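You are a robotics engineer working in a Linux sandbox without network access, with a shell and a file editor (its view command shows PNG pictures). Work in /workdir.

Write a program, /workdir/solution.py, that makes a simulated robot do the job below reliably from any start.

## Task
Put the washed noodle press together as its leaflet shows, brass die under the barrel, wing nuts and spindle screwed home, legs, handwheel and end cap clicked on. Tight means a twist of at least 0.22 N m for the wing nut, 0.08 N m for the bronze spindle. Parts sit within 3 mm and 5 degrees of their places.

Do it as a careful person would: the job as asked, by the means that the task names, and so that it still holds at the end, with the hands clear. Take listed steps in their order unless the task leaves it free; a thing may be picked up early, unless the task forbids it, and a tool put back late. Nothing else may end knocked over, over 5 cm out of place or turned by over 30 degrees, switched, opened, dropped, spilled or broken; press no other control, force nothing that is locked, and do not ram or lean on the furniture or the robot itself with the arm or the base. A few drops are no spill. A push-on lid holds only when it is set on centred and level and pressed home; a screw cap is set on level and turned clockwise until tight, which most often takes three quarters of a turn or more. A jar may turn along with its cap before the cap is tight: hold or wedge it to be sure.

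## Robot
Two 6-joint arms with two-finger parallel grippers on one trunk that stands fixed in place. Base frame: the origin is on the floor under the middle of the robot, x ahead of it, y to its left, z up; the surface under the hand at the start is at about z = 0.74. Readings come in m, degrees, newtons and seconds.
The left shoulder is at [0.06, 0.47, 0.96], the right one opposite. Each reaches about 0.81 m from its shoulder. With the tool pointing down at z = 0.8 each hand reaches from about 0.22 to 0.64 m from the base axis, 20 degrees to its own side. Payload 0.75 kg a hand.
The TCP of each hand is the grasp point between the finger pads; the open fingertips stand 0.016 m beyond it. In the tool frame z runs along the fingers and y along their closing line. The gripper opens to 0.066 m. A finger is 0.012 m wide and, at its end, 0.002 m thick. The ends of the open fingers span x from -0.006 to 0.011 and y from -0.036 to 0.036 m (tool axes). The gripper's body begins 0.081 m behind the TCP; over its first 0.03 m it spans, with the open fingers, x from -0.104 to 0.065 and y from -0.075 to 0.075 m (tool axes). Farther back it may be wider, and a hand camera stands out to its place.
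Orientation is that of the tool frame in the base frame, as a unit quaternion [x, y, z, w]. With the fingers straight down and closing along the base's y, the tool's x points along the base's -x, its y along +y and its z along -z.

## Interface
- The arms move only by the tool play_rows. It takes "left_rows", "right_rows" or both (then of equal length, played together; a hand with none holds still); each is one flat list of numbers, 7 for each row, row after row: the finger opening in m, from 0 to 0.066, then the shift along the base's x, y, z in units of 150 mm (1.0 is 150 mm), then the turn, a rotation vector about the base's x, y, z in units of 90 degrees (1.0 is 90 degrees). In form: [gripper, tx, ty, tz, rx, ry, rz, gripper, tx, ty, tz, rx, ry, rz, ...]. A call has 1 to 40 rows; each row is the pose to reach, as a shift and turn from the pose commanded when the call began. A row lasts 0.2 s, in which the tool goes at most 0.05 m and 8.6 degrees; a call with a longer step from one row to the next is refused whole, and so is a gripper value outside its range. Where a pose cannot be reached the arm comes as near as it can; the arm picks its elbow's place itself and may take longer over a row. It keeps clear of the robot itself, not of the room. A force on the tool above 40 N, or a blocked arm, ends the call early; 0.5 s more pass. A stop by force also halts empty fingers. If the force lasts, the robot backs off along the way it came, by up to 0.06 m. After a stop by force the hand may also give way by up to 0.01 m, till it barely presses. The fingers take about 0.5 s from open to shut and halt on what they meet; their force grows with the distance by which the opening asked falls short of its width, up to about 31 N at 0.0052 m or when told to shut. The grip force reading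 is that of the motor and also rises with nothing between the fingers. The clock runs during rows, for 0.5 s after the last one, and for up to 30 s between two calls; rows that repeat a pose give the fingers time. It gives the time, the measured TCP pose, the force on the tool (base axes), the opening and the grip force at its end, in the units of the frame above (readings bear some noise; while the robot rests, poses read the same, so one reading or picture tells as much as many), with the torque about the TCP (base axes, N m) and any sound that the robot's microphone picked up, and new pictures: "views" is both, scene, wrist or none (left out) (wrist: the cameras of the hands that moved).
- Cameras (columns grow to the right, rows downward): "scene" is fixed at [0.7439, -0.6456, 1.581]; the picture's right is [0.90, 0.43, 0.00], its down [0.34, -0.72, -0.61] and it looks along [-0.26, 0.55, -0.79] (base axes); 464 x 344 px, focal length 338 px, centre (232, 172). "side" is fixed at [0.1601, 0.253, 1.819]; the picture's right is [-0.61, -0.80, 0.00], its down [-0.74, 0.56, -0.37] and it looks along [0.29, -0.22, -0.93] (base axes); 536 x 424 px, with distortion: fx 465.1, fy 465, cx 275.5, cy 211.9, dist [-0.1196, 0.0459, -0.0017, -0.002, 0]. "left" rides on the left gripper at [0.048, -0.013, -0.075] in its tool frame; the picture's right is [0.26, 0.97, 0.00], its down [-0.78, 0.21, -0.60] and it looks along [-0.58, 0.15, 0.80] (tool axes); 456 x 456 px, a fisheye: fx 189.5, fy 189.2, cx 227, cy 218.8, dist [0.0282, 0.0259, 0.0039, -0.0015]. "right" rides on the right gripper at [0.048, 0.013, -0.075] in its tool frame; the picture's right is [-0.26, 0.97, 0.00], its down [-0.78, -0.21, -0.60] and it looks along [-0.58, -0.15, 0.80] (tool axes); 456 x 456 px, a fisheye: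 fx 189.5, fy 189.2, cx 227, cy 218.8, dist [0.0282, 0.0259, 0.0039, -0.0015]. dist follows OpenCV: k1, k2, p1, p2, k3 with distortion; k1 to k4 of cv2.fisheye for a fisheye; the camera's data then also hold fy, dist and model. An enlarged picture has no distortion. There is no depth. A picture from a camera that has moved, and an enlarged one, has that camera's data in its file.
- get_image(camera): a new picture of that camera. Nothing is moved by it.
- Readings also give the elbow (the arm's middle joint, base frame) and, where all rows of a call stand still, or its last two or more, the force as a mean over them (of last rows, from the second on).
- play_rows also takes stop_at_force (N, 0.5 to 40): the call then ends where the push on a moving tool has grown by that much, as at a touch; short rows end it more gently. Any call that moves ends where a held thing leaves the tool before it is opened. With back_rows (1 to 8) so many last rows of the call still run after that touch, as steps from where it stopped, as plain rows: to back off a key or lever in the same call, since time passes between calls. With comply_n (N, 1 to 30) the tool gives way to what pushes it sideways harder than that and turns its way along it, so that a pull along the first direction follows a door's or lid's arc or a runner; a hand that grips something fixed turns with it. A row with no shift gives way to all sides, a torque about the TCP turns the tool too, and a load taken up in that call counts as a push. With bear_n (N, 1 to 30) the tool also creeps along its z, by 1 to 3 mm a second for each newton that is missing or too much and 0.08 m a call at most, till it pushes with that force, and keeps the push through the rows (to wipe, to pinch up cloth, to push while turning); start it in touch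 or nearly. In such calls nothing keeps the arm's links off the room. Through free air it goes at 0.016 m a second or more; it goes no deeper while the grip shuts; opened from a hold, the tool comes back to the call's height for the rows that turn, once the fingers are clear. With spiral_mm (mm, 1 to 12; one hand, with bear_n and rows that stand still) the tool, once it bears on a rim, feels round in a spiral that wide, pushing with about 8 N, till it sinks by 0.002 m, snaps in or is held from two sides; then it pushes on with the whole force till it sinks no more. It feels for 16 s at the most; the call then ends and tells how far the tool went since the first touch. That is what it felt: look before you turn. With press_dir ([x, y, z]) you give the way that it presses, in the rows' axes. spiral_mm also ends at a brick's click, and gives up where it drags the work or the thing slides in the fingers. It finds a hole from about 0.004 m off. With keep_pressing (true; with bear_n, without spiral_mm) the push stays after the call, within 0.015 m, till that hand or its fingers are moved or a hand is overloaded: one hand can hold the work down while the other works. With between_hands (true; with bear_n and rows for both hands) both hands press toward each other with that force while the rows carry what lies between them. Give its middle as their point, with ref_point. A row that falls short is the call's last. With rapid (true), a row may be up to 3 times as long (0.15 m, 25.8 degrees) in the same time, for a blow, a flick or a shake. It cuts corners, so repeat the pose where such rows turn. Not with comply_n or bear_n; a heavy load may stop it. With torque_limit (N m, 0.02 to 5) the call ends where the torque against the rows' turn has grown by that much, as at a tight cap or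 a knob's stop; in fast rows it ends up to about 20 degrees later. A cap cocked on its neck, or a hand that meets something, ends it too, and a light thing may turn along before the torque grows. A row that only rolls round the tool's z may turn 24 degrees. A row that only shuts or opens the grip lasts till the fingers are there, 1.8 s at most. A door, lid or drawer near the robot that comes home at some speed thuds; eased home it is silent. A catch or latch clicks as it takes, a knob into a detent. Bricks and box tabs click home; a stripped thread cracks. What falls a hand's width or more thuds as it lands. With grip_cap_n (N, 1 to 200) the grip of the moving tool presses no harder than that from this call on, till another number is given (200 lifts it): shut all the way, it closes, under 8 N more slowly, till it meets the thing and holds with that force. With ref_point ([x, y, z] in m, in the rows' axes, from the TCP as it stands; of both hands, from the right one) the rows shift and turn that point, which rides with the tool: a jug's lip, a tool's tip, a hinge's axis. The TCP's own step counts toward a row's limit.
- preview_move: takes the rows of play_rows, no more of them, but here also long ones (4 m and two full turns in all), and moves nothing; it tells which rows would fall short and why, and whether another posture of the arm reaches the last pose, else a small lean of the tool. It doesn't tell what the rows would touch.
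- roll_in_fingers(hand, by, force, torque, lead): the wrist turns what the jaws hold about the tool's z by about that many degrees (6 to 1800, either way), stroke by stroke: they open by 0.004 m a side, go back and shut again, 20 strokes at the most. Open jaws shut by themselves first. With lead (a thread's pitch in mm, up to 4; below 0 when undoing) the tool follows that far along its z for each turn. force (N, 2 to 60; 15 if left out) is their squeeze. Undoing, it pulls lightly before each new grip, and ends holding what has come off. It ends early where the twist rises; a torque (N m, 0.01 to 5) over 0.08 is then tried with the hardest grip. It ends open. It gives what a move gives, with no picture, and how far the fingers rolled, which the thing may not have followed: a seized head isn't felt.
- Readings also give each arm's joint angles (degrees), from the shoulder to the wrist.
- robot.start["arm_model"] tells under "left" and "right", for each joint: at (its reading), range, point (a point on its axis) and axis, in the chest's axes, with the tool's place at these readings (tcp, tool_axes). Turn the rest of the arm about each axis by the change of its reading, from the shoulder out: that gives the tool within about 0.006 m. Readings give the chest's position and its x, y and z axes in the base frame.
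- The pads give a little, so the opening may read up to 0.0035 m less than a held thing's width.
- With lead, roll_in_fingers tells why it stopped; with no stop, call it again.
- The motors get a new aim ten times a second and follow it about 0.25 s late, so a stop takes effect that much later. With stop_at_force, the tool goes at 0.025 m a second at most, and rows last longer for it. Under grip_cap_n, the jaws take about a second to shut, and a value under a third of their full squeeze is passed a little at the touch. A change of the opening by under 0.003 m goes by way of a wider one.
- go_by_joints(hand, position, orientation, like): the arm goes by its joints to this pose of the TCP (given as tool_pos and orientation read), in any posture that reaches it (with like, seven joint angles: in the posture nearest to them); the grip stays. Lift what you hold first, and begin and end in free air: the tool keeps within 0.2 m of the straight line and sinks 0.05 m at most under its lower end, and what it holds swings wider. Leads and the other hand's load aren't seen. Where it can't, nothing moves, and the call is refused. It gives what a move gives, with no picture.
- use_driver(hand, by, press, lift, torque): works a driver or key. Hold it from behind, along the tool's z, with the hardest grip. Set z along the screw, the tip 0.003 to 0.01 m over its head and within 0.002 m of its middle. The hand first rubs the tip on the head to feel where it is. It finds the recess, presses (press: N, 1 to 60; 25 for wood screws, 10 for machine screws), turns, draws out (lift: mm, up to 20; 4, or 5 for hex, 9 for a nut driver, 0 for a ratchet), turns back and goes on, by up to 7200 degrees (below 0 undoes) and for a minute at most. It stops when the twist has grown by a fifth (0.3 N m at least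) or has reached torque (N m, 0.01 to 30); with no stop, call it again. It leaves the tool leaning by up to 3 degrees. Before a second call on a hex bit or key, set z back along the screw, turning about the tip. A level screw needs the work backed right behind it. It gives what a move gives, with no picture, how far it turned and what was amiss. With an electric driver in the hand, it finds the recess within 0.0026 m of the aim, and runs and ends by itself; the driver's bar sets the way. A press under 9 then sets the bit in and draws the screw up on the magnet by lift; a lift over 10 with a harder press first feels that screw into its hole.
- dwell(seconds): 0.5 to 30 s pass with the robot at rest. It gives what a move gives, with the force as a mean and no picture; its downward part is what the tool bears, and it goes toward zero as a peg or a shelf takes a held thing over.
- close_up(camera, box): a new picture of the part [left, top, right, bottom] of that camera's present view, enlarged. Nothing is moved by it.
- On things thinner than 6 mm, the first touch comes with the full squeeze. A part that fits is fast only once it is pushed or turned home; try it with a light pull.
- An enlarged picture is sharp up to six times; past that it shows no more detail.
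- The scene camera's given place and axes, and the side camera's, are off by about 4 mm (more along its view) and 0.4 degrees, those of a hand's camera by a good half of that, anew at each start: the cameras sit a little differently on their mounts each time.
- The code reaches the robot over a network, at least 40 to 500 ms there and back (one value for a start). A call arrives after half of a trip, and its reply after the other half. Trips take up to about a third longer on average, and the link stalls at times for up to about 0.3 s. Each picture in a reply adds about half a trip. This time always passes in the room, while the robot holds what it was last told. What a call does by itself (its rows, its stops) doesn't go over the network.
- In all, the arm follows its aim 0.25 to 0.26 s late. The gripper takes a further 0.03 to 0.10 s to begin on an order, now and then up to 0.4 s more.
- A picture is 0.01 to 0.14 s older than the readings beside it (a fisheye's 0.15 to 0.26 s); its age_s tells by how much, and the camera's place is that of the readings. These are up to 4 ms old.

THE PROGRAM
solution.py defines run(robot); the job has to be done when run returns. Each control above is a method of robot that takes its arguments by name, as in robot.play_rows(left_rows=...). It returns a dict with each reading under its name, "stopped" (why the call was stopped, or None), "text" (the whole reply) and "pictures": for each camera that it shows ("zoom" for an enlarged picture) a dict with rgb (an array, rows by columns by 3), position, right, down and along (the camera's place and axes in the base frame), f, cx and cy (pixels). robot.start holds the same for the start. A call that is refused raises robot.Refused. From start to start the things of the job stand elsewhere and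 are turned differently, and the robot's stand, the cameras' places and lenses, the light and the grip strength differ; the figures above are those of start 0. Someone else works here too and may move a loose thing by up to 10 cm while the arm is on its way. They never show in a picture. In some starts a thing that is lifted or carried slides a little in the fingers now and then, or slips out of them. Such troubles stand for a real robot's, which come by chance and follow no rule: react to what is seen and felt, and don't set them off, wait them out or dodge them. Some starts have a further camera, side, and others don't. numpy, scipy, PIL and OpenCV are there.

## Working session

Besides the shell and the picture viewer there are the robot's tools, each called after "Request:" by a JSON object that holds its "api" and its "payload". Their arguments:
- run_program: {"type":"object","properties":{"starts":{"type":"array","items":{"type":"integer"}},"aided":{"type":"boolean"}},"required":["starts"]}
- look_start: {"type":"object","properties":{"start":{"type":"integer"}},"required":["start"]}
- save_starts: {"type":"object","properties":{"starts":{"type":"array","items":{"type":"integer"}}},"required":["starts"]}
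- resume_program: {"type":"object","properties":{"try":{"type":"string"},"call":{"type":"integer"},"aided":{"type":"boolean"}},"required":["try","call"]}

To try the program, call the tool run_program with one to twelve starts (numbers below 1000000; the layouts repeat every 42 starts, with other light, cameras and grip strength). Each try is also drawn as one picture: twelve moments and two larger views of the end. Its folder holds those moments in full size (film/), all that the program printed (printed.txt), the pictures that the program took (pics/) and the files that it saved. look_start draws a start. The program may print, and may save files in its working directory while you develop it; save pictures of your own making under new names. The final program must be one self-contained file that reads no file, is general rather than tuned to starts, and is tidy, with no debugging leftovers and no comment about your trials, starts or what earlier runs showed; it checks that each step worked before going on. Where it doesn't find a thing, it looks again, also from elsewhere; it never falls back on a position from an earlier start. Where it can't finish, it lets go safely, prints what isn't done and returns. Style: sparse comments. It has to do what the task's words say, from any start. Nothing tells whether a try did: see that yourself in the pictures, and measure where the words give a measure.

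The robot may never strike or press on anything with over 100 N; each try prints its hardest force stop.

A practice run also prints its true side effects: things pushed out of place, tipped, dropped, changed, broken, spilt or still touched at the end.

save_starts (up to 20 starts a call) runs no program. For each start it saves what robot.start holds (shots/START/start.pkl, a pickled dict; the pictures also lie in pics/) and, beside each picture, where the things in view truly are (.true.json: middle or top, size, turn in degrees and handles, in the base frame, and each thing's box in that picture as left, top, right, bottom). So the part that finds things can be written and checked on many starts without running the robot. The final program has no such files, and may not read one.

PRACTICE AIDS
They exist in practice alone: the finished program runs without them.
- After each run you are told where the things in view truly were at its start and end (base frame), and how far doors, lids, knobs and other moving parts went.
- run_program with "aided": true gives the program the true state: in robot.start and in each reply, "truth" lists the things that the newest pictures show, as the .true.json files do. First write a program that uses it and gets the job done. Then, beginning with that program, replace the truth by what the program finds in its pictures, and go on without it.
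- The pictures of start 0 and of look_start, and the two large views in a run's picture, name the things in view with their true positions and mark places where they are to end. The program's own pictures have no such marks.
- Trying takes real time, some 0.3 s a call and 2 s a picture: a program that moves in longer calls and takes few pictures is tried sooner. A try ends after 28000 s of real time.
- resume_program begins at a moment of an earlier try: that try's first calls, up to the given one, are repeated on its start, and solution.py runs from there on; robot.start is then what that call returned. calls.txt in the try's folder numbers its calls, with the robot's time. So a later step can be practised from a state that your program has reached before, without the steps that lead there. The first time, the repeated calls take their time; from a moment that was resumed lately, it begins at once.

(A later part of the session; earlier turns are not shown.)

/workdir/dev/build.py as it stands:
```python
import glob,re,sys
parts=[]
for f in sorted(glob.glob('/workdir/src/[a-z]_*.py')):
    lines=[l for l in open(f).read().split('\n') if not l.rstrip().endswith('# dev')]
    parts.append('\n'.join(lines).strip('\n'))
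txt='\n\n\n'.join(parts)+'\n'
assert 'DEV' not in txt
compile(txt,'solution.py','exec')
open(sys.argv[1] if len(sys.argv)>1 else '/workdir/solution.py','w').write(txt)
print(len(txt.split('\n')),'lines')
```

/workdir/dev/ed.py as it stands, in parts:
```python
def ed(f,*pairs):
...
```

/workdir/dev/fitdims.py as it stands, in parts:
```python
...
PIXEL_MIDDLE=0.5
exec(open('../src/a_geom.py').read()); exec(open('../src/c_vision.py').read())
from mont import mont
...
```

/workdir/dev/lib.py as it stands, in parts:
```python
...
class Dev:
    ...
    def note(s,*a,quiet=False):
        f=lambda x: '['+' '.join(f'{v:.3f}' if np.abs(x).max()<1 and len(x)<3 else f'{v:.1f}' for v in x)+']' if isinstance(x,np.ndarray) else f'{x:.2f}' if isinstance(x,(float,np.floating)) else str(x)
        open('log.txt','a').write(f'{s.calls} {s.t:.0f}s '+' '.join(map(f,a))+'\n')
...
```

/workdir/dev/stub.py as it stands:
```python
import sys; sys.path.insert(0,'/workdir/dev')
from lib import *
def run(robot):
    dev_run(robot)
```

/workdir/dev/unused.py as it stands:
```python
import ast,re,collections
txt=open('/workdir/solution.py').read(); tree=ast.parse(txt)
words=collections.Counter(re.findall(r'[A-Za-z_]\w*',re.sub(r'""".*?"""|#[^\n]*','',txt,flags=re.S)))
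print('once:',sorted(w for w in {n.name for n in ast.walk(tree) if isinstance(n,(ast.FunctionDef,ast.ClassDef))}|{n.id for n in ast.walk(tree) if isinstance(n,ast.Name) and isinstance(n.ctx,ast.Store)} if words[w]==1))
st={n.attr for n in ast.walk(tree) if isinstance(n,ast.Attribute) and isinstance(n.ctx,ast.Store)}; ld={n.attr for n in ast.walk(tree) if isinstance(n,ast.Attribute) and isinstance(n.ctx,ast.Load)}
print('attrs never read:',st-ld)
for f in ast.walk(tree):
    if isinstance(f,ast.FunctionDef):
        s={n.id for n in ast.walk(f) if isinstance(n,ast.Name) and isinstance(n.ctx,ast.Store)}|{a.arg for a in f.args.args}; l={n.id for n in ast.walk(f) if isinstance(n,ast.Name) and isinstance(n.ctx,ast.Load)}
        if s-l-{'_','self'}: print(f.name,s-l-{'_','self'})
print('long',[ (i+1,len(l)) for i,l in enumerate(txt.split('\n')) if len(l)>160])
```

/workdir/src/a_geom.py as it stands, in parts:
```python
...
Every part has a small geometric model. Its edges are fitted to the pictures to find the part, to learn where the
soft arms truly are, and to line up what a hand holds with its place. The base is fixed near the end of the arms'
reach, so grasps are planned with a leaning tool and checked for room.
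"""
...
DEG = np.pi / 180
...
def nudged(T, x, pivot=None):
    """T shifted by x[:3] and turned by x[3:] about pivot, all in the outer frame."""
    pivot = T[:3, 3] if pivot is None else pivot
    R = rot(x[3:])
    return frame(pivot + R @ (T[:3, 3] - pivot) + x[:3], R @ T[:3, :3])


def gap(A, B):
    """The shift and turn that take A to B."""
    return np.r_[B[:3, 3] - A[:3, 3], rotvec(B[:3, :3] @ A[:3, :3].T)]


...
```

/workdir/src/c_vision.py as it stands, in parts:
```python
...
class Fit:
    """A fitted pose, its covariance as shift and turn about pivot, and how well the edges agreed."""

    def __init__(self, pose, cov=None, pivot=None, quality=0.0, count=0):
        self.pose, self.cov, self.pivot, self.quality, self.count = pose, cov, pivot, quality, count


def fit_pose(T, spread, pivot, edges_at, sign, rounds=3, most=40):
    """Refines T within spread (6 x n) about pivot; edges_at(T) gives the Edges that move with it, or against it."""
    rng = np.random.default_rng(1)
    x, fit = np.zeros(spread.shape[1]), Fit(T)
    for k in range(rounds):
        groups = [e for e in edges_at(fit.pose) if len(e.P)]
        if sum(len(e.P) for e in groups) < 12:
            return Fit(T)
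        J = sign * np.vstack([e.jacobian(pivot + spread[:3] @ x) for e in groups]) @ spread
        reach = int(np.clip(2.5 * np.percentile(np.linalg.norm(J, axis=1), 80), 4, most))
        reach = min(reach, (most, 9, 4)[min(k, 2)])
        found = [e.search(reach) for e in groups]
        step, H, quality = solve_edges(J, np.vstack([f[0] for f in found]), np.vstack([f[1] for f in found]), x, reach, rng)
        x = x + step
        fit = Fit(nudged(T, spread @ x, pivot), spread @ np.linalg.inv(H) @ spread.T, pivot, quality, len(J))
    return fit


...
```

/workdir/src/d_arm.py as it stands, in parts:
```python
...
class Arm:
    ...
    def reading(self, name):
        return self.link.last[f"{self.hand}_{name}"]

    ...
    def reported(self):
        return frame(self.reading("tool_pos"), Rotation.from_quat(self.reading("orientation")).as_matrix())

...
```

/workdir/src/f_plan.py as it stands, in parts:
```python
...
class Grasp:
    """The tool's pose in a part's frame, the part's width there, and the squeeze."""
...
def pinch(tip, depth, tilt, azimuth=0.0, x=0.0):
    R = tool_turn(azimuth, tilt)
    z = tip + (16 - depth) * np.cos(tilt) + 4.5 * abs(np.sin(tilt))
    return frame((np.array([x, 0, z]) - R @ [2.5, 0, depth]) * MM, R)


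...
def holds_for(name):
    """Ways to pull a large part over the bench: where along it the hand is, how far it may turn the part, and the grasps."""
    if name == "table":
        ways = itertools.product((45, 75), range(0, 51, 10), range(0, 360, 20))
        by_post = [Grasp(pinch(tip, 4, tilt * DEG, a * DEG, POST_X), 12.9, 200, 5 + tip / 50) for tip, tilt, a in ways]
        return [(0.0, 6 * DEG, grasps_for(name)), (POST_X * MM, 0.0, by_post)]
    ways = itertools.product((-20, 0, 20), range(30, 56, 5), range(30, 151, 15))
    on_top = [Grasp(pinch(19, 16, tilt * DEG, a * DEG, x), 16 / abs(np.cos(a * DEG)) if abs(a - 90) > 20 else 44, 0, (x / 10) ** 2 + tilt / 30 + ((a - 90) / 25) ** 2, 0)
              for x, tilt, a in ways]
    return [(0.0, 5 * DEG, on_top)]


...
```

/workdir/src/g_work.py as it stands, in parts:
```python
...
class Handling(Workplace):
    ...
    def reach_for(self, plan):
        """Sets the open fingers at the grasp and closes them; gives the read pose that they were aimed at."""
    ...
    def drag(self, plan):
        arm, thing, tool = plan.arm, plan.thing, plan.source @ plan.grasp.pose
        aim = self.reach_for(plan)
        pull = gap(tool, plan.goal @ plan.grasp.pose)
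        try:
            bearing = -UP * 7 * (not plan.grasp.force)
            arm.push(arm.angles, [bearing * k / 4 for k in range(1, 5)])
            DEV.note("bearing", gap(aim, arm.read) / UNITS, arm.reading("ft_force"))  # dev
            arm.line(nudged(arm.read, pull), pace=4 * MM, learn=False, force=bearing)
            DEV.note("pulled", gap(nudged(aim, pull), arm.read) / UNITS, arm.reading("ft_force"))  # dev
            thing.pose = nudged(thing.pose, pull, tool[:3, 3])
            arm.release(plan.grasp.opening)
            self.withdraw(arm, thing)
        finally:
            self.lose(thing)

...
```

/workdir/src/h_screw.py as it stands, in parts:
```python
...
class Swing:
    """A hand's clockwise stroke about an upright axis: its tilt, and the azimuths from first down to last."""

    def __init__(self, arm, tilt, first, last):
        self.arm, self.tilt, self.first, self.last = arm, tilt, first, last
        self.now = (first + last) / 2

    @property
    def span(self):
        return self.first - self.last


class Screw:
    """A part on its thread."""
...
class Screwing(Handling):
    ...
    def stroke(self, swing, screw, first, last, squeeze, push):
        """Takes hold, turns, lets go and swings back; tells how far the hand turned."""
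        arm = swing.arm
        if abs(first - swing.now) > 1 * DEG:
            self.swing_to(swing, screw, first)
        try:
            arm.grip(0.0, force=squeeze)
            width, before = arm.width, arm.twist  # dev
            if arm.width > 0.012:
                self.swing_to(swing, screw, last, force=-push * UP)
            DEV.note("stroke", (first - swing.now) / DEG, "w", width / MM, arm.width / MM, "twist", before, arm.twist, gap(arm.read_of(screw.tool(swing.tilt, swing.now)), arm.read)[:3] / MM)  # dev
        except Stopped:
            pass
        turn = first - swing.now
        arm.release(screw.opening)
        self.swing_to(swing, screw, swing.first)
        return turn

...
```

```bash
cd /workdir; PYTHONPATH=dev python3 - <<'E'
from ed import ed
ed('d_arm.py','''    @property
    def twist(self):
        """The torque about the fingers' own axis, where the arm has least friction."""
        return float(np.dot(self.reading("moment"), self.reported[:3, 2]))

''','')
ed('h_screw.py','width, before = arm.width, arm.twist  # dev','width = arm.width  # dev','"twist", before, arm.twist, ','')
ed('c_vision.py','''    """A fitted pose, its covariance as shift and turn about pivot, and how well the edges agreed."""''','''    """A fitted pose, its covariance as shift and turn about the fit's pivot, and how well the edges agreed."""''',
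 'def __init__(self, pose, cov=None, pivot=None, quality=0.0, count=0):\n        self.pose, self.cov, self.pivot, self.quality, self.count = pose, cov, pivot, quality, count','def __init__(self, pose, cov=None, quality=0.0, count=0):\n        self.pose, self.cov, self.quality, self.count = pose, cov, quality, count',
 '@ spread.T, pivot, quality, len(J))','@ spread.T, quality, len(J))')
ed('g_work.py','''        aim = self.reach_for(plan)
        pull = gap''','''        self.reach_for(plan)
        pull = gap''','            DEV.note("bearing", gap(aim, arm.read) / UNITS, arm.reading("ft_force"))  # dev\n','','DEV.note("pulled", gap(nudged(aim, pull), arm.read) / UNITS, arm.reading("ft_force"))','DEV.note("pulled", arm.reading("ft_force"))')
ed('a_geom.py',"The base is fixed near the end of the arms'\nreach","The base stands near the end of the arms'\nreach")
ed('f_plan.py','''    on_top = [Grasp(pinch(19, 16, tilt * DEG, a * DEG, x), 16 / abs(np.cos(a * DEG)) if abs(a - 90) > 20 else 44, 0, (x / 10) ** 2 + tilt / 30 + ((a - 90) / 25) ** 2, 0)
              for x, tilt, a in ways]''','''    on_top = [Grasp(pinch(19, 16, tilt * DEG, a * DEG, x), 16 / abs(np.cos(a * DEG)) if abs(a - 90) > 20 else 44, 0,
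                    (x / 10) ** 2 + tilt / 30 + ((a - 90) / 25) ** 2, 0) for x, tilt, a in ways]''')
E
python3 dev/build.py; python3 dev/unused.py
```

```text
2719 lines
once: []
attrs never read: set()
long []
```

Request:
{"api": "run_program", "payload": {"starts": [3,45]}}

```text
start 3: the program ran to its end; ended at 2336 s after 1218 calls; force stops 0; side effects: none; picture: runs/037_start3/film.png
truly, at the start (base frame, m): green press base middle [0.509, 0.003, 0.756], turned -88.0 degrees; white catch dish middle [0.332, 0.297, 0.754], turned -105.0 degrees; press table middle [0.565, 0.257, 0.807], turned 97.0 degrees; brass die middle [0.32, 0.035, 0.749], turned -111.0 degrees; black die middle [0.305, -0.087, 0.749], turned -107.0 degrees; white die middle [0.297, -0.171, 0.749], turned -166.0 degrees; orange seal middle [0.325, 0.112, 0.752], turned -90.0 degrees; steel barrel middle [0.362, 0.197, 0.775], turned -81.0 degrees; cream piston middle [0.508, -0.163, 0.778], turned -112.0 degrees; blue barrel lid middle [0.494, -0.255, 0.748], turned 178.0 degrees; green yoke middle [0.602, -0.224, 0.747], turned -87.0 degrees; steel leg middle [0.422, 0.351, 0.775], turned -157.0 degrees; steel leg middle [0.438, 0.251, 0.775], turned 62.0 degrees; steel leg middle [0.476, 0.208, 0.775], turned 92.0 degrees; steel leg middle [0.451, 0.153, 0.775], turned -103.0 degrees; wing nut middle [0.375, -0.241, 0.749], turned 146.0 degrees
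truly, at the end (base frame, m): green press base middle [0.509, 0.003, 0.756], turned -88.0 degrees; white catch dish middle [0.539, 0.004, 0.77], turned 66.0 degrees; press table middle [0.539, 0.004, 0.883], turned 91.0 degrees; brass die middle [0.539, 0.004, 0.833], turned 19.0 degrees; black die middle [0.452, 0.042, 0.765], turned -5.0 degrees; white die middle [0.455, -0.038, 0.765], turned 35.0 degrees; orange seal middle [0.539, 0.005, 0.826], turned 171.0 degrees; steel barrel middle [0.539, 0.005, 0.864], turned 148.0 degrees; cream piston middle [0.54, 0.005, 0.88], turned 168.0 degrees; blue barrel lid middle [0.54, 0.005, 0.901], turned 139.0 degrees; green yoke middle [0.538, 0.003, 0.931], turned -89.0 degrees; steel leg middle [0.5, 0.083, 0.792], turned 114.0 degrees; steel leg middle [0.505, -0.077, 0.792], turned 134.0 degrees; steel leg middle [0.577, -0.075, 0.792], turned 84.0 degrees; steel leg middle [0.572, 0.085, 0.792], turned -143.0 degrees; wing nut middle [0.54, -0.054, 0.947], turned 19.0 degrees
The press is assembled.

start 45: the program ran to its end; ended at 2288 s after 1273 calls; force stops 0; side effects: none; picture: runs/037_start45/film.png
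truly, at the start (base frame, m): green press base middle [0.509, 0.003, 0.756], turned -88.0 degrees; white catch dish middle [0.332, 0.297, 0.754], turned -105.0 degrees; press table middle [0.565, 0.257, 0.807], turned 97.0 degrees; brass die middle [0.32, 0.035, 0.749], turned -111.0 degrees; black die middle [0.305, -0.087, 0.749], turned -107.0 degrees; white die middle [0.297, -0.171, 0.749], turned -166.0 degrees; orange seal middle [0.325, 0.112, 0.752], turned -90.0 degrees; steel barrel middle [0.362, 0.197, 0.775], turned -81.0 degrees; cream piston middle [0.508, -0.163, 0.778], turned -112.0 degrees; blue barrel lid middle [0.494, -0.255, 0.748], turned 178.0 degrees; green yoke middle [0.602, -0.224, 0.747], turned -87.0 degrees; steel leg middle [0.422, 0.351, 0.775], turned -157.0 degrees; steel leg middle [0.438, 0.251, 0.775], turned 62.0 degrees; steel leg middle [0.476, 0.208, 0.775], turned 92.0 degrees; steel leg middle [0.451, 0.153, 0.775], turned -103.0 degrees; wing nut middle [0.375, -0.241, 0.749], turned 146.0 degrees
truly, at the end (base frame, m): green press base middle [0.509, 0.003, 0.756], turned -88.0 degrees; white catch dish middle [0.539, 0.003, 0.77], turned 67.0 degrees; press table middle [0.538, 0.004, 0.883], turned 92.0 degrees; brass die middle [0.538, 0.004, 0.833], turned 18.0 degrees; black die middle [0.453, 0.041, 0.765], turned -10.0 degrees; white die middle [0.456, -0.038, 0.765], turned 36.0 degrees; orange seal middle [0.538, 0.004, 0.826], turned 170.0 degrees; steel barrel middle [0.539, 0.004, 0.864], turned 148.0 degrees; cream piston middle [0.539, 0.003, 0.88], turned 170.0 degrees; blue barrel lid middle [0.539, 0.003, 0.901], turned 138.0 degrees; green yoke middle [0.539, 0.004, 0.931], turned -88.0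 degrees; steel leg middle [0.505, -0.077, 0.792], turned 55.0 degrees; steel leg middle [0.572, 0.085, 0.792], turned 116.0 degrees; steel leg middle [0.5, 0.083, 0.792], turned 74.0 degrees; steel leg middle [0.577, -0.075, 0.792], turned -130.0 degrees; wing nut middle [0.54, -0.054, 0.947], turned 17.0 degrees
yoke: it has slipped out of the fingers
spindle: it has slipped out of the fingers
The press is assembled.
```

View /workdir/runs/037_start45/film.png

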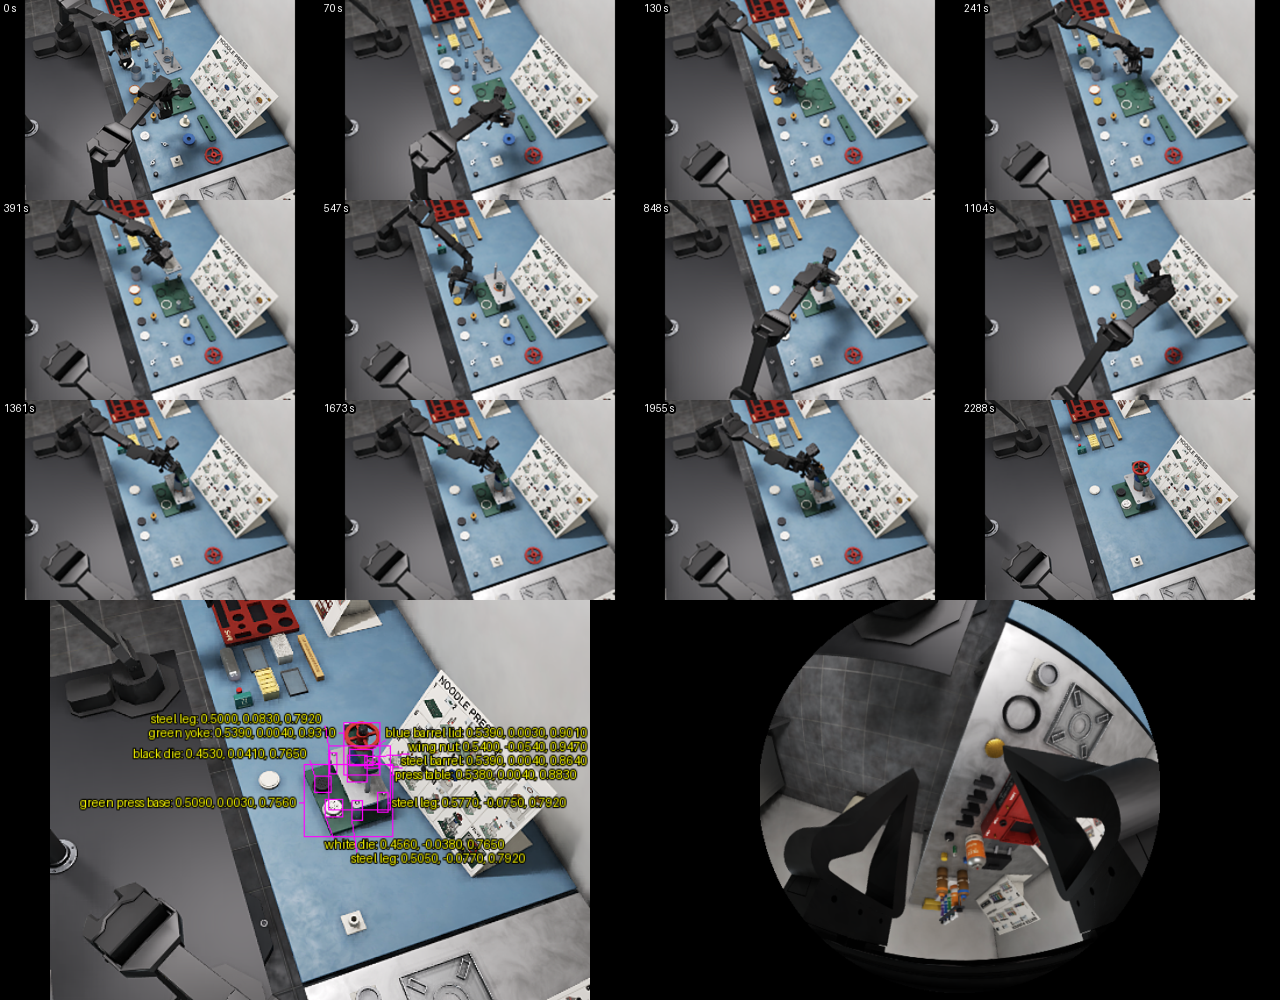

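```bash
cd /workdir; cp solution.py bak/solution_037.py; ls runs/037_start45 runs/037_start45/film; cat runs/037_start45/printed.txt | cut -c1-300; du -sh runs; df -h /workdir | tail -1
```

```text
runs/037_start45:
calls.txt
film
film.png
pics
printed.txt
solution.py

runs/037_start45/film:
00_0s.png
01_70s.png
02_130s.png
03_241s.png
04_391s.png
05_547s.png
06_848s.png
07_1104s.png
08_1361s.png
09_1673s.png
10_1955s.png
11_2288s.png
yoke: it has slipped out of the fingers
spindle: it has slipped out of the fingers
The press is assembled.
12G	runs
/dev/vda        252G   14G   68G  17% /
```

```bash
cd /workdir; cp dev/stub.py solution.py; cp -r src bak/src_f
```

```text
(no output)
```

Request:
{"api": "run_program", "payload": {"starts": [24,25,26,27,28,29,30,31]}}

```text
start 24: the program ran to its end; ended at 3430 s after 1601 calls; force stops 0; side effects: none; picture: runs/038_start24/film.png
truly, at the start (base frame, m): green press base middle [0.528, 0.133, 0.756], turned 86.0 degrees; white catch dish middle [0.351, 0.485, 0.754], turned 91.0 degrees; press table middle [0.594, 0.388, 0.807], turned -95.0 degrees; brass die middle [0.355, 0.169, 0.749], turned 91.0 degrees; black die middle [0.333, -0.117, 0.749], turned 41.0 degrees; white die middle [0.372, 0.074, 0.749], turned 47.0 degrees; orange seal middle [0.302, 0.278, 0.752], turned -115.0 degrees; steel barrel middle [0.339, 0.38, 0.775], turned -81.0 degrees; cream piston middle [0.484, -0.168, 0.778], turned -17.0 degrees; blue barrel lid middle [0.533, -0.04, 0.748], turned 124.0 degrees; green yoke middle [0.647, -0.083, 0.747], turned -81.0 degrees; steel leg middle [0.466, 0.468, 0.775], turned 68.0 degrees; steel leg middle [0.509, 0.416, 0.775], turned -88.0 degrees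; steel leg middle [0.449, 0.419, 0.775], turned -82.0 degrees; steel leg middle [0.494, 0.351, 0.775], turned 109.0 degrees; wing nut middle [0.3, 0.007, 0.749], turned -114.0 degrees
truly, at the end (base frame, m): green press base middle [0.528, 0.132, 0.756], turned 86.0 degrees; white catch dish middle [0.499, 0.134, 0.77], turned -23.0 degrees; press table middle [0.498, 0.135, 0.883], turned -94.0 degrees; brass die middle [0.498, 0.136, 0.833], turned 88.0 degrees; black die middle [0.582, 0.089, 0.765], turned 18.0 degrees; white die middle [0.587, 0.168, 0.765], turned 104.0 degrees; orange seal middle [0.499, 0.134, 0.826], turned -129.0 degrees; steel barrel middle [0.499, 0.135, 0.864], turned -72.0 degrees; cream piston middle [0.499, 0.135, 0.88], turned 10.0 degrees; blue barrel lid middle [0.499, 0.135, 0.901], turned 141.0 degrees; green yoke middle [0.499, 0.135, 0.931], turned -94.0 degrees; steel leg middle [0.54, 0.212, 0.792], turned 5.0 degrees; steel leg middle [0.457, 0.057, 0.792], turned -111.0 degrees; steel leg middle [0.468, 0.217, 0.792], turned -105.0 degrees; steel leg middle [0.529, 0.052, 0.792], turned 135.0 degrees; wing nut middle [0.494, 0.077, 0.947], turned -56.0 degrees
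The press will bar the way to the ring of the black die, so that die goes in first.
The press will bar the way to the ring of the white die, so that die goes in first.
table: the press is not to be made out from here
table: the press is not to be made out from here
table: the press is not to be made out from here
table: the press is not to be made out from here
table: the press is not to be made out from here
table: the press is not to be made out from here
table: the press is not to be made out from here
table: the press is not to be made out from here
table: the press is not to be made out from here
table: the press is not to be made out from here
wing nut: it did not go in
ok calls 1601 t 3430 real 3511 cpu 717

start 25: the program ran to its end; ended at 129 s after 63 calls; force stops 0; side effects: none; picture: runs/038_start25/film.png
truly, at the start (base frame, m): green press base middle [0.495, -0.008, 0.756], turned -90.0 degrees; white catch dish middle [0.365, 0.298, 0.754], turned 13.0 degrees; press table middle [0.589, 0.259, 0.807], turned -89.0 degrees; brass die middle [0.63, -0.066, 0.749], turned -107.0 degrees; black die middle [0.349, -0.058, 0.749], turned 71.0 degrees; white die middle [0.355, -0.129, 0.749], turned 165.0 degrees; orange seal middle [0.309, 0.07, 0.752], turned -89.0 degrees; steel barrel middle [0.381, 0.199, 0.775], turned -82.0 degrees; cream piston middle [0.436, -0.192, 0.778], turned -104.0 degrees; blue barrel lid middle [0.474, -0.274, 0.748], turned -82.0 degrees; green yoke middle [0.59, -0.238, 0.747], turned -85.0 degrees; steel leg middle [0.506, 0.34, 0.775], turned 175.0 degrees; steel leg middle [0.473, 0.182, 0.775], turned 94.0 degrees; steel leg middle [0.455, 0.253, 0.775], turned 3.0 degrees; steel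 leg middle [0.359, 0.003, 0.775], turned 5.0 degrees; wing nut middle [0.674, -0.299, 0.749], turned -126.0 degrees
truly, at the end (base frame, m): green press base middle [0.495, -0.008, 0.756], turned -90.0 degrees; white catch dish middle [0.365, 0.298, 0.754], turned 13.0 degrees; press table middle [0.589, 0.259, 0.807], turned -89.0 degrees; brass die middle [0.639, 0.006, 0.749], turned -112.0 degrees; black die middle [0.349, -0.058, 0.749], turned 71.0 degrees; white die middle [0.355, -0.129, 0.749], turned 165.0 degrees; orange seal middle [0.309, 0.07, 0.752], turned -89.0 degrees; steel barrel middle [0.381, 0.199, 0.775], turned -82.0 degrees; cream piston middle [0.436, -0.192, 0.778], turned -104.0 degrees; blue barrel lid middle [0.474, -0.274, 0.748], turned -82.0 degrees; green yoke middle [0.59, -0.238, 0.747], turned -85.0 degrees; steel leg middle [0.506, 0.34, 0.775], turned 175.0 degrees; steel leg middle [0.473, 0.182, 0.775], turned 94.0 degrees; steel leg middle [0.455, 0.253, 0.775], turned 3.0 degrees; steel leg middle [0.359, 0.003, 0.775], turned 5.0 degrees; wing nut middle [0.674, -0.299, 0.749], turned -126.0 degrees
brass die: it is not where it was
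brass die: no hand can take it to its place
brass die: no hand can take it to its place
brass die: no hand can take it to its place
brass die: no hand can take it to its place
brass die: no hand can take it to its place
brass die: no hand can take it to its place
brass die: no hand can take it to its place
brass die: no hand can take it to its place
brass die: no hand can take it to its place
brass die: no hand can take it to its place
brass die: no hand can take it to its place
brass die: no hand can take it to its place
brass die: no hand can take it to its place
brass die: no hand can take it to its place
brass die: no hand can take it to its place
FAIL Setback('the brass die could not be put in place') calls 63 t 129 real 122 cpu 27

start 26: the program ran to its end; ended at 2886 s after 1519 calls; force stops 0; side effects: none; picture: runs/038_start26/film.png
truly, at the start (base frame, m): green press base middle [0.546, 0.084, 0.756], turned -84.0 degrees; white catch dish middle [0.376, 0.413, 0.754], turned -95.0 degrees; press table middle [0.692, 0.411, 0.807], turned 180.0 degrees; brass die middle [0.638, 0.239, 0.749], turned -94.0 degrees; black die middle [0.372, 0.053, 0.749], turned -54.0 degrees; white die middle [0.378, -0.059, 0.749], turned -117.0 degrees; orange seal middle [0.385, 0.165, 0.752], turned -96.0 degrees; steel barrel middle [0.415, 0.298, 0.775], turned -81.0 degrees; cream piston middle [0.454, -0.143, 0.778], turned -88.0 degrees; blue barrel lid middle [0.569, -0.173, 0.748], turned -61.0 degrees; green yoke middle [0.649, -0.128, 0.747], turned -94.0 degrees; steel leg middle [0.467, 0.429, 0.775], turned -170.0 degrees; steel leg middle [0.543, 0.368, 0.775], turned 84.0 degrees; steel leg middle [0.512, 0.306,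 0.775], turned -84.0 degrees; steel leg middle [0.52, 0.262, 0.775], turned 146.0 degrees; wing nut middle [0.386, -0.239, 0.749], turned 177.0 degrees
truly, at the end (base frame, m): green press base middle [0.546, 0.084, 0.756], turned -84.0 degrees; white catch dish middle [0.577, 0.087, 0.77], turned 122.0 degrees; press table middle [0.576, 0.087, 0.883], turned 96.0 degrees; brass die middle [0.577, 0.087, 0.833], turned -29.0 degrees; black die middle [0.487, 0.117, 0.765], turned -38.0 degrees; white die middle [0.496, 0.037, 0.765], turned -90.0 degrees; orange seal middle [0.577, 0.088, 0.826], turned -164.0 degrees; steel barrel middle [0.576, 0.088, 0.864], turned 145.0 degrees; cream piston middle [0.576, 0.088, 0.88], turned -42.0 degrees; blue barrel lid middle [0.576, 0.088, 0.901], turned -86.0 degrees; green yoke middle [0.575, 0.088, 0.931], turned -84.0 degrees; steel leg middle [0.531, 0.163, 0.792], turned 127.0 degrees; steel leg middle [0.603, 0.171, 0.792], turned 31.0 degrees; steel leg middle [0.549, 0.004, 0.792], turned 151.0 degrees; steel leg middle [0.621, 0.012, 0.792], turned 51.0 degrees; wing nut middle [0.57, 0.145, 0.947], turned 130.0 degrees
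ok calls 1519 t 2886 real 2901 cpu 454

start 27: the program ran to its end; ended at 784 s after 302 calls; force stops 0; side effects: none; picture: runs/038_start27/film.png
truly, at the start (base frame, m): green press base middle [0.471, -0.101, 0.756], turned -85.0 degrees; white catch dish middle [0.332, 0.227, 0.754], turned 175.0 degrees; press table middle [0.549, 0.134, 0.807], turned 70.0 degrees; brass die middle [0.307, -0.06, 0.749], turned -80.0 degrees; black die middle [0.31, -0.134, 0.749], turned 160.0 degrees; white die middle [0.31, -0.236, 0.749], turned -77.0 degrees; orange seal middle [0.313, 0.02, 0.752], turned -80.0 degrees; steel barrel middle [0.325, 0.106, 0.775], turned -104.0 degrees; cream piston middle [0.754, -0.376, 0.778], turned 52.0 degrees; blue barrel lid middle [0.479, -0.367, 0.748], turned 88.0 degrees; green yoke middle [0.562, -0.324, 0.747], turned -87.0 degrees; steel leg middle [0.492, 0.268, 0.775], turned -91.0 degrees; steel leg middle [0.431, 0.243, 0.775], turned -74.0 degrees; steel leg middle [0.394, 0.038, 0.775], turned -81.0 degrees; steel leg middle [0.439, 0.06, 0.775], turned -1.0 degrees; wing nut middle [0.433, -0.294, 0.749], turned -92.0 degrees
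truly, at the end (base frame, m): green press base middle [0.471, -0.101, 0.756], turned -85.0 degrees; white catch dish middle [0.501, -0.098, 0.77], turned 12.0 degrees; press table middle [0.481, 0.177, 0.807], turned 89.0 degrees; brass die middle [0.307, -0.06, 0.749], turned -80.0 degrees; black die middle [0.31, -0.134, 0.749], turned 160.0 degrees; white die middle [0.31, -0.236, 0.749], turned -77.0 degrees; orange seal middle [0.313, 0.02, 0.752], turned -80.0 degrees; steel barrel middle [0.325, 0.106, 0.775], turned -104.0 degrees; cream piston middle [0.754, -0.376, 0.778], turned 52.0 degrees; blue barrel lid middle [0.479, -0.367, 0.748], turned 88.0 degrees; green yoke middle [0.562, -0.324, 0.747], turned -87.0 degrees; steel leg middle [0.471, -0.181, 0.792], turned -126.0 degrees; steel leg middle [0.543, -0.176, 0.792], turned -119.0 degrees; steel leg middle [0.53, -0.016, 0.792], turned -66.0 degrees; steel leg middle [0.459, -0.022, 0.792], turned -26.0 degrees; wing nut middle [0.433, -0.294, 0.749], turned -92.0 degrees
table: no hand can take it to its place
table: no hand can take it to its place
table: no hand can take it to its place
table: no hand can take it to its place
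table: no hand can take it to its place
table: no hand can take it to its place
table: no hand can take it to its place
table: no hand can take it to its place
table: no hand can take it to its place
table: no hand can take it to its place
table: no hand can take it to its place
table: no hand can take it to its place
table: no hand can take it to its place
table: no hand can take it to its place
table: no hand can take it to its place
FAIL Setback('the table could not be put in place') calls 302 t 784 real 865 cpu 274

start 28: the program ran to its end; ended at 2047 s after 1182 calls; force stops 0; side effects: none; picture: runs/038_start28/film.png
truly, at the start (base frame, m): green press base middle [0.495, -0.008, 0.756], turned -90.0 degrees; white catch dish middle [0.344, 0.324, 0.754], turned -1.0 degrees; press table middle [0.603, 0.302, 0.807], turned 19.0 degrees; brass die middle [0.298, 0.006, 0.749], turned -86.0 degrees; black die middle [0.307, -0.074, 0.749], turned 130.0 degrees; white die middle [0.355, -0.158, 0.749], turned -68.0 degrees; orange seal middle [0.345, 0.097, 0.752], turned -80.0 degrees; steel barrel middle [0.365, 0.188, 0.775], turned -93.0 degrees; cream piston middle [0.683, -0.344, 0.778], turned 179.0 degrees; blue barrel lid middle [0.303, -0.242, 0.748], turned 91.0 degrees; green yoke middle [0.626, -0.224, 0.747], turned -103.0 degrees; steel leg middle [0.46, 0.324, 0.775], turned -70.0 degrees; steel leg middle [0.507, 0.175, 0.775], turned -65.0 degrees; steel leg middle [0.45, 0.254, 0.775], turned -77.0 degrees; steel leg middle [0.428, 0.21, 0.775], turned -53.0 degrees; wing nut middle [0.374, -0.079, 0.749], turned 47.0 degrees
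truly, at the end (base frame, m): green press base middle [0.495, -0.008, 0.756], turned -90.0 degrees; white catch dish middle [0.526, -0.008, 0.77], turned -100.0 degrees; press table middle [0.525, -0.008, 0.883], turned 90.0 degrees; brass die middle [0.526, -0.008, 0.833], turned 144.0 degrees; black die middle [0.44, 0.031, 0.765], turned -109.0 degrees; white die middle [0.441, -0.047, 0.765], turned 142.0 degrees; orange seal middle [0.526, -0.008, 0.826], turned -180.0 degrees; steel barrel middle [0.525, -0.008, 0.864], turned -12.0 degrees; cream piston middle [0.526, -0.008, 0.88], turned 146.0 degrees; blue barrel lid middle [0.526, -0.008, 0.901], turned 21.0 degrees; green yoke middle [0.526, -0.008, 0.931], turned -90.0 degrees; steel leg middle [0.561, -0.088, 0.792], turned 170.0 degrees; steel leg middle [0.561, 0.072, 0.792], turned -26.0 degrees; steel leg middle [0.489, 0.072, 0.792], turned -36.0 degrees; steel leg middle [0.489, -0.088, 0.792], turned 17.0 degrees; wing nut middle [0.525, 0.05, 0.947], turned 120.0 degrees
dish: it is not where it was
ok calls 1182 t 2047 real 1971 cpu 177

start 29: the program ran to its end; ended at 2337 s after 1199 calls; force stops 0; side effects: none; picture: runs/038_start29/film.png
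truly, at the start (base frame, m): green press base middle [0.482, 0.007, 0.756], turned -98.0 degrees; white catch dish middle [0.334, 0.328, 0.754], turned 80.0 degrees; press table middle [0.577, 0.248, 0.807], turned -106.0 degrees; brass die middle [0.31, 0.017, 0.749], turned -75.0 degrees; black die middle [0.332, -0.071, 0.749], turned -89.0 degrees; white die middle [0.291, -0.134, 0.749], turned -93.0 degrees; orange seal middle [0.302, 0.104, 0.752], turned -93.0 degrees; steel barrel middle [0.345, 0.197, 0.775], turned -75.0 degrees; cream piston middle [0.405, -0.181, 0.778], turned -19.0 degrees; blue barrel lid middle [0.476, -0.27, 0.748], turned -95.0 degrees; green yoke middle [0.614, -0.227, 0.747], turned -69.0 degrees; steel leg middle [0.454, 0.355, 0.775], turned 67.0 degrees; steel leg middle [0.455, 0.274, 0.775], turned 158.0 degrees; steel leg middle [0.447, 0.203, 0.775], turned -90.0 degrees; steel leg middle [0.445, 0.16, 0.775], turned -97.0 degrees; wing nut middle [0.34, -0.245, 0.749], turned 92.0 degrees
truly, at the end (base frame, m): green press base middle [0.482, 0.007, 0.756], turned -98.0 degrees; white catch dish middle [0.512, 0.003, 0.77], turned -60.0 degrees; press table middle [0.512, 0.002, 0.883], turned -98.0 degrees; brass die middle [0.512, 0.002, 0.833], turned 56.0 degrees; black die middle [0.434, 0.054, 0.765], turned 12.0 degrees; white die middle [0.423, -0.026, 0.765], turned -41.0 degrees; orange seal middle [0.511, 0.002, 0.826], turned 92.0 degrees; steel barrel middle [0.512, 0.002, 0.864], turned -3.0 degrees; cream piston middle [0.513, 0.002, 0.88], turned 42.0 degrees; blue barrel lid middle [0.513, 0.002, 0.901], turned 36.0 degrees; green yoke middle [0.511, 0.003, 0.931], turned 82.0 degrees; steel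 leg middle [0.487, 0.087, 0.792], turned 89.0 degrees; steel leg middle [0.465, -0.072, 0.792], turned -140.0 degrees; steel leg middle [0.558, 0.077, 0.792], turned -18.0 degrees; steel leg middle [0.536, -0.082, 0.792], turned 165.0 degrees; wing nut middle [0.503, -0.055, 0.947], turned -164.0 degrees
yoke: it is not where it was
ok calls 1199 t 2337 real 2288 cpu 254

start 30: the program ran to its end; ended at 2449 s after 1313 calls; force stops 0; side effects: none; picture: runs/038_start30/film.png
truly, at the start (base frame, m): green press base middle [0.494, 0.106, 0.756], turned -80.0 degrees; white catch dish middle [0.317, 0.418, 0.754], turned -85.0 degrees; press table middle [0.53, 0.377, 0.807], turned -90.0 degrees; brass die middle [0.328, 0.126, 0.749], turned -68.0 degrees; black die middle [0.32, 0.049, 0.749], turned -97.0 degrees; white die middle [0.313, -0.033, 0.749], turned -74.0 degrees; orange seal middle [0.334, 0.214, 0.752], turned -98.0 degrees; steel barrel middle [0.352, 0.3, 0.775], turned -93.0 degrees; cream piston middle [0.451, -0.071, 0.778], turned 92.0 degrees; blue barrel lid middle [0.307, -0.197, 0.748], turned -176.0 degrees; green yoke middle [0.599, -0.131, 0.747], turned -89.0 degrees; steel leg middle [0.421, 0.448, 0.775], turned -113.0 degrees; steel leg middle [0.446, 0.398, 0.775], turned -100.0 degrees; steel leg middle [0.412, 0.311, 0.775], turned -91.0 degrees; steel leg middle [0.444, 0.26, 0.775], turned -97.0 degrees; wing nut middle [0.377, -0.144, 0.749], turned -85.0 degrees
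truly, at the end (base frame, m): green press base middle [0.494, 0.107, 0.756], turned -80.0 degrees; white catch dish middle [0.524, 0.111, 0.77], turned 152.0 degrees; press table middle [0.524, 0.112, 0.883], turned -81.0 degrees; brass die middle [0.523, 0.113, 0.833], turned -59.0 degrees; black die middle [0.434, 0.137, 0.765], turned 154.0 degrees; white die middle [0.446, 0.057, 0.765], turned 26.0 degrees; orange seal middle [0.523, 0.112, 0.826], turned -48.0 degrees; steel barrel middle [0.524, 0.112, 0.864], turned -53.0 degrees; cream piston middle [0.524, 0.112, 0.88], turned 141.0 degrees; blue barrel lid middle [0.524, 0.112, 0.901], turned 174.0 degrees; green yoke middle [0.523, 0.112, 0.931], turned -81.0 degrees; steel leg middle [0.475, 0.184, 0.792], turned -106.0 degrees; steel leg middle [0.502, 0.027, 0.792], turned 140.0 degrees; steel leg middle [0.546, 0.197, 0.792], turned -103.0 degrees; steel leg middle [0.573, 0.039, 0.792], turned 152.0 degrees; wing nut middle [0.533, 0.055, 0.947], turned -117.0 degrees
leg: the left arm was stopped (stopped in row 10 (left hand): the held thing left the tool; the commanded pose is now the measured one)
spindle: it did not go in
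spindle: it did not go in
ok calls 1313 t 2449 real 2336 cpu 194

start 31: the program ran to its end; ended at 2484 s after 1282 calls; force stops 0; side effects: none; picture: runs/038_start31/film.png
truly, at the start (base frame, m): green press base middle [0.51, 0.109, 0.756], turned -93.0 degrees; white catch dish middle [0.344, 0.395, 0.754], turned 60.0 degrees; press table middle [0.558, 0.334, 0.807], turned -93.0 degrees; brass die middle [0.323, 0.045, 0.749], turned 92.0 degrees; black die middle [0.345, -0.141, 0.749], turned 8.0 degrees; white die middle [0.542, -0.08, 0.749], turned 1.0 degrees; orange seal middle [0.309, 0.129, 0.752], turned -108.0 degrees; steel barrel middle [0.348, 0.287, 0.775], turned -91.0 degrees; cream piston middle [0.464, -0.069, 0.778], turned -84.0 degrees; blue barrel lid middle [0.361, -0.061, 0.748], turned 76.0 degrees; green yoke middle [0.615, -0.112, 0.747], turned -83.0 degrees; steel leg middle [0.673, 0.358, 0.775], turned 134.0 degrees; steel leg middle [0.475, 0.308, 0.775], turned 13.0 degrees; steel leg middle [0.411, 0.309, 0.775], turned 106.0 degrees; steel leg middle [0.386, 0.211, 0.775], turned 95.0 degrees; wing nut middle [0.291, -0.304, 0.749], turned -165.0 degrees
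truly, at the end (base frame, m): green press base middle [0.51, 0.109, 0.756], turned -93.0 degrees; white catch dish middle [0.541, 0.106, 0.77], turned -73.0 degrees; press table middle [0.541, 0.106, 0.883], turned -93.0 degrees; brass die middle [0.541, 0.106, 0.833], turned -128.0 degrees; black die middle [0.345, -0.141, 0.749], turned 8.0 degrees; white die middle [0.542, -0.08, 0.749], turned 1.0 degrees; orange seal middle [0.541, 0.107, 0.826], turned 54.0 degrees; steel barrel middle [0.541, 0.106, 0.864], turned 156.0 degrees; cream piston middle [0.541, 0.106, 0.88], turned -47.0 degrees; blue barrel lid middle [0.541, 0.106, 0.901], turned 73.0 degrees; green yoke middle [0.542, 0.106, 0.931], turned 87.0 degrees; steel leg middle [0.572, 0.025, 0.792], turned 62.0 degrees; steel leg middle [0.5, 0.029, 0.792], turned -60.0 degrees; steel leg middle [0.508, 0.189, 0.792], turned 83.0 degrees; steel leg middle [0.58, 0.185, 0.792], turned 151.0 degrees; wing nut middle [0.544, 0.164, 0.947], turned 111.0 degrees
spindle: it is not to be found
spindle: it is not to be found
spindle: it is not to be found
spindle: it is not to be found
FAIL Setback('the spindle could not be put in place') calls 1282 t 2484 real 2340 cpu 289
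```

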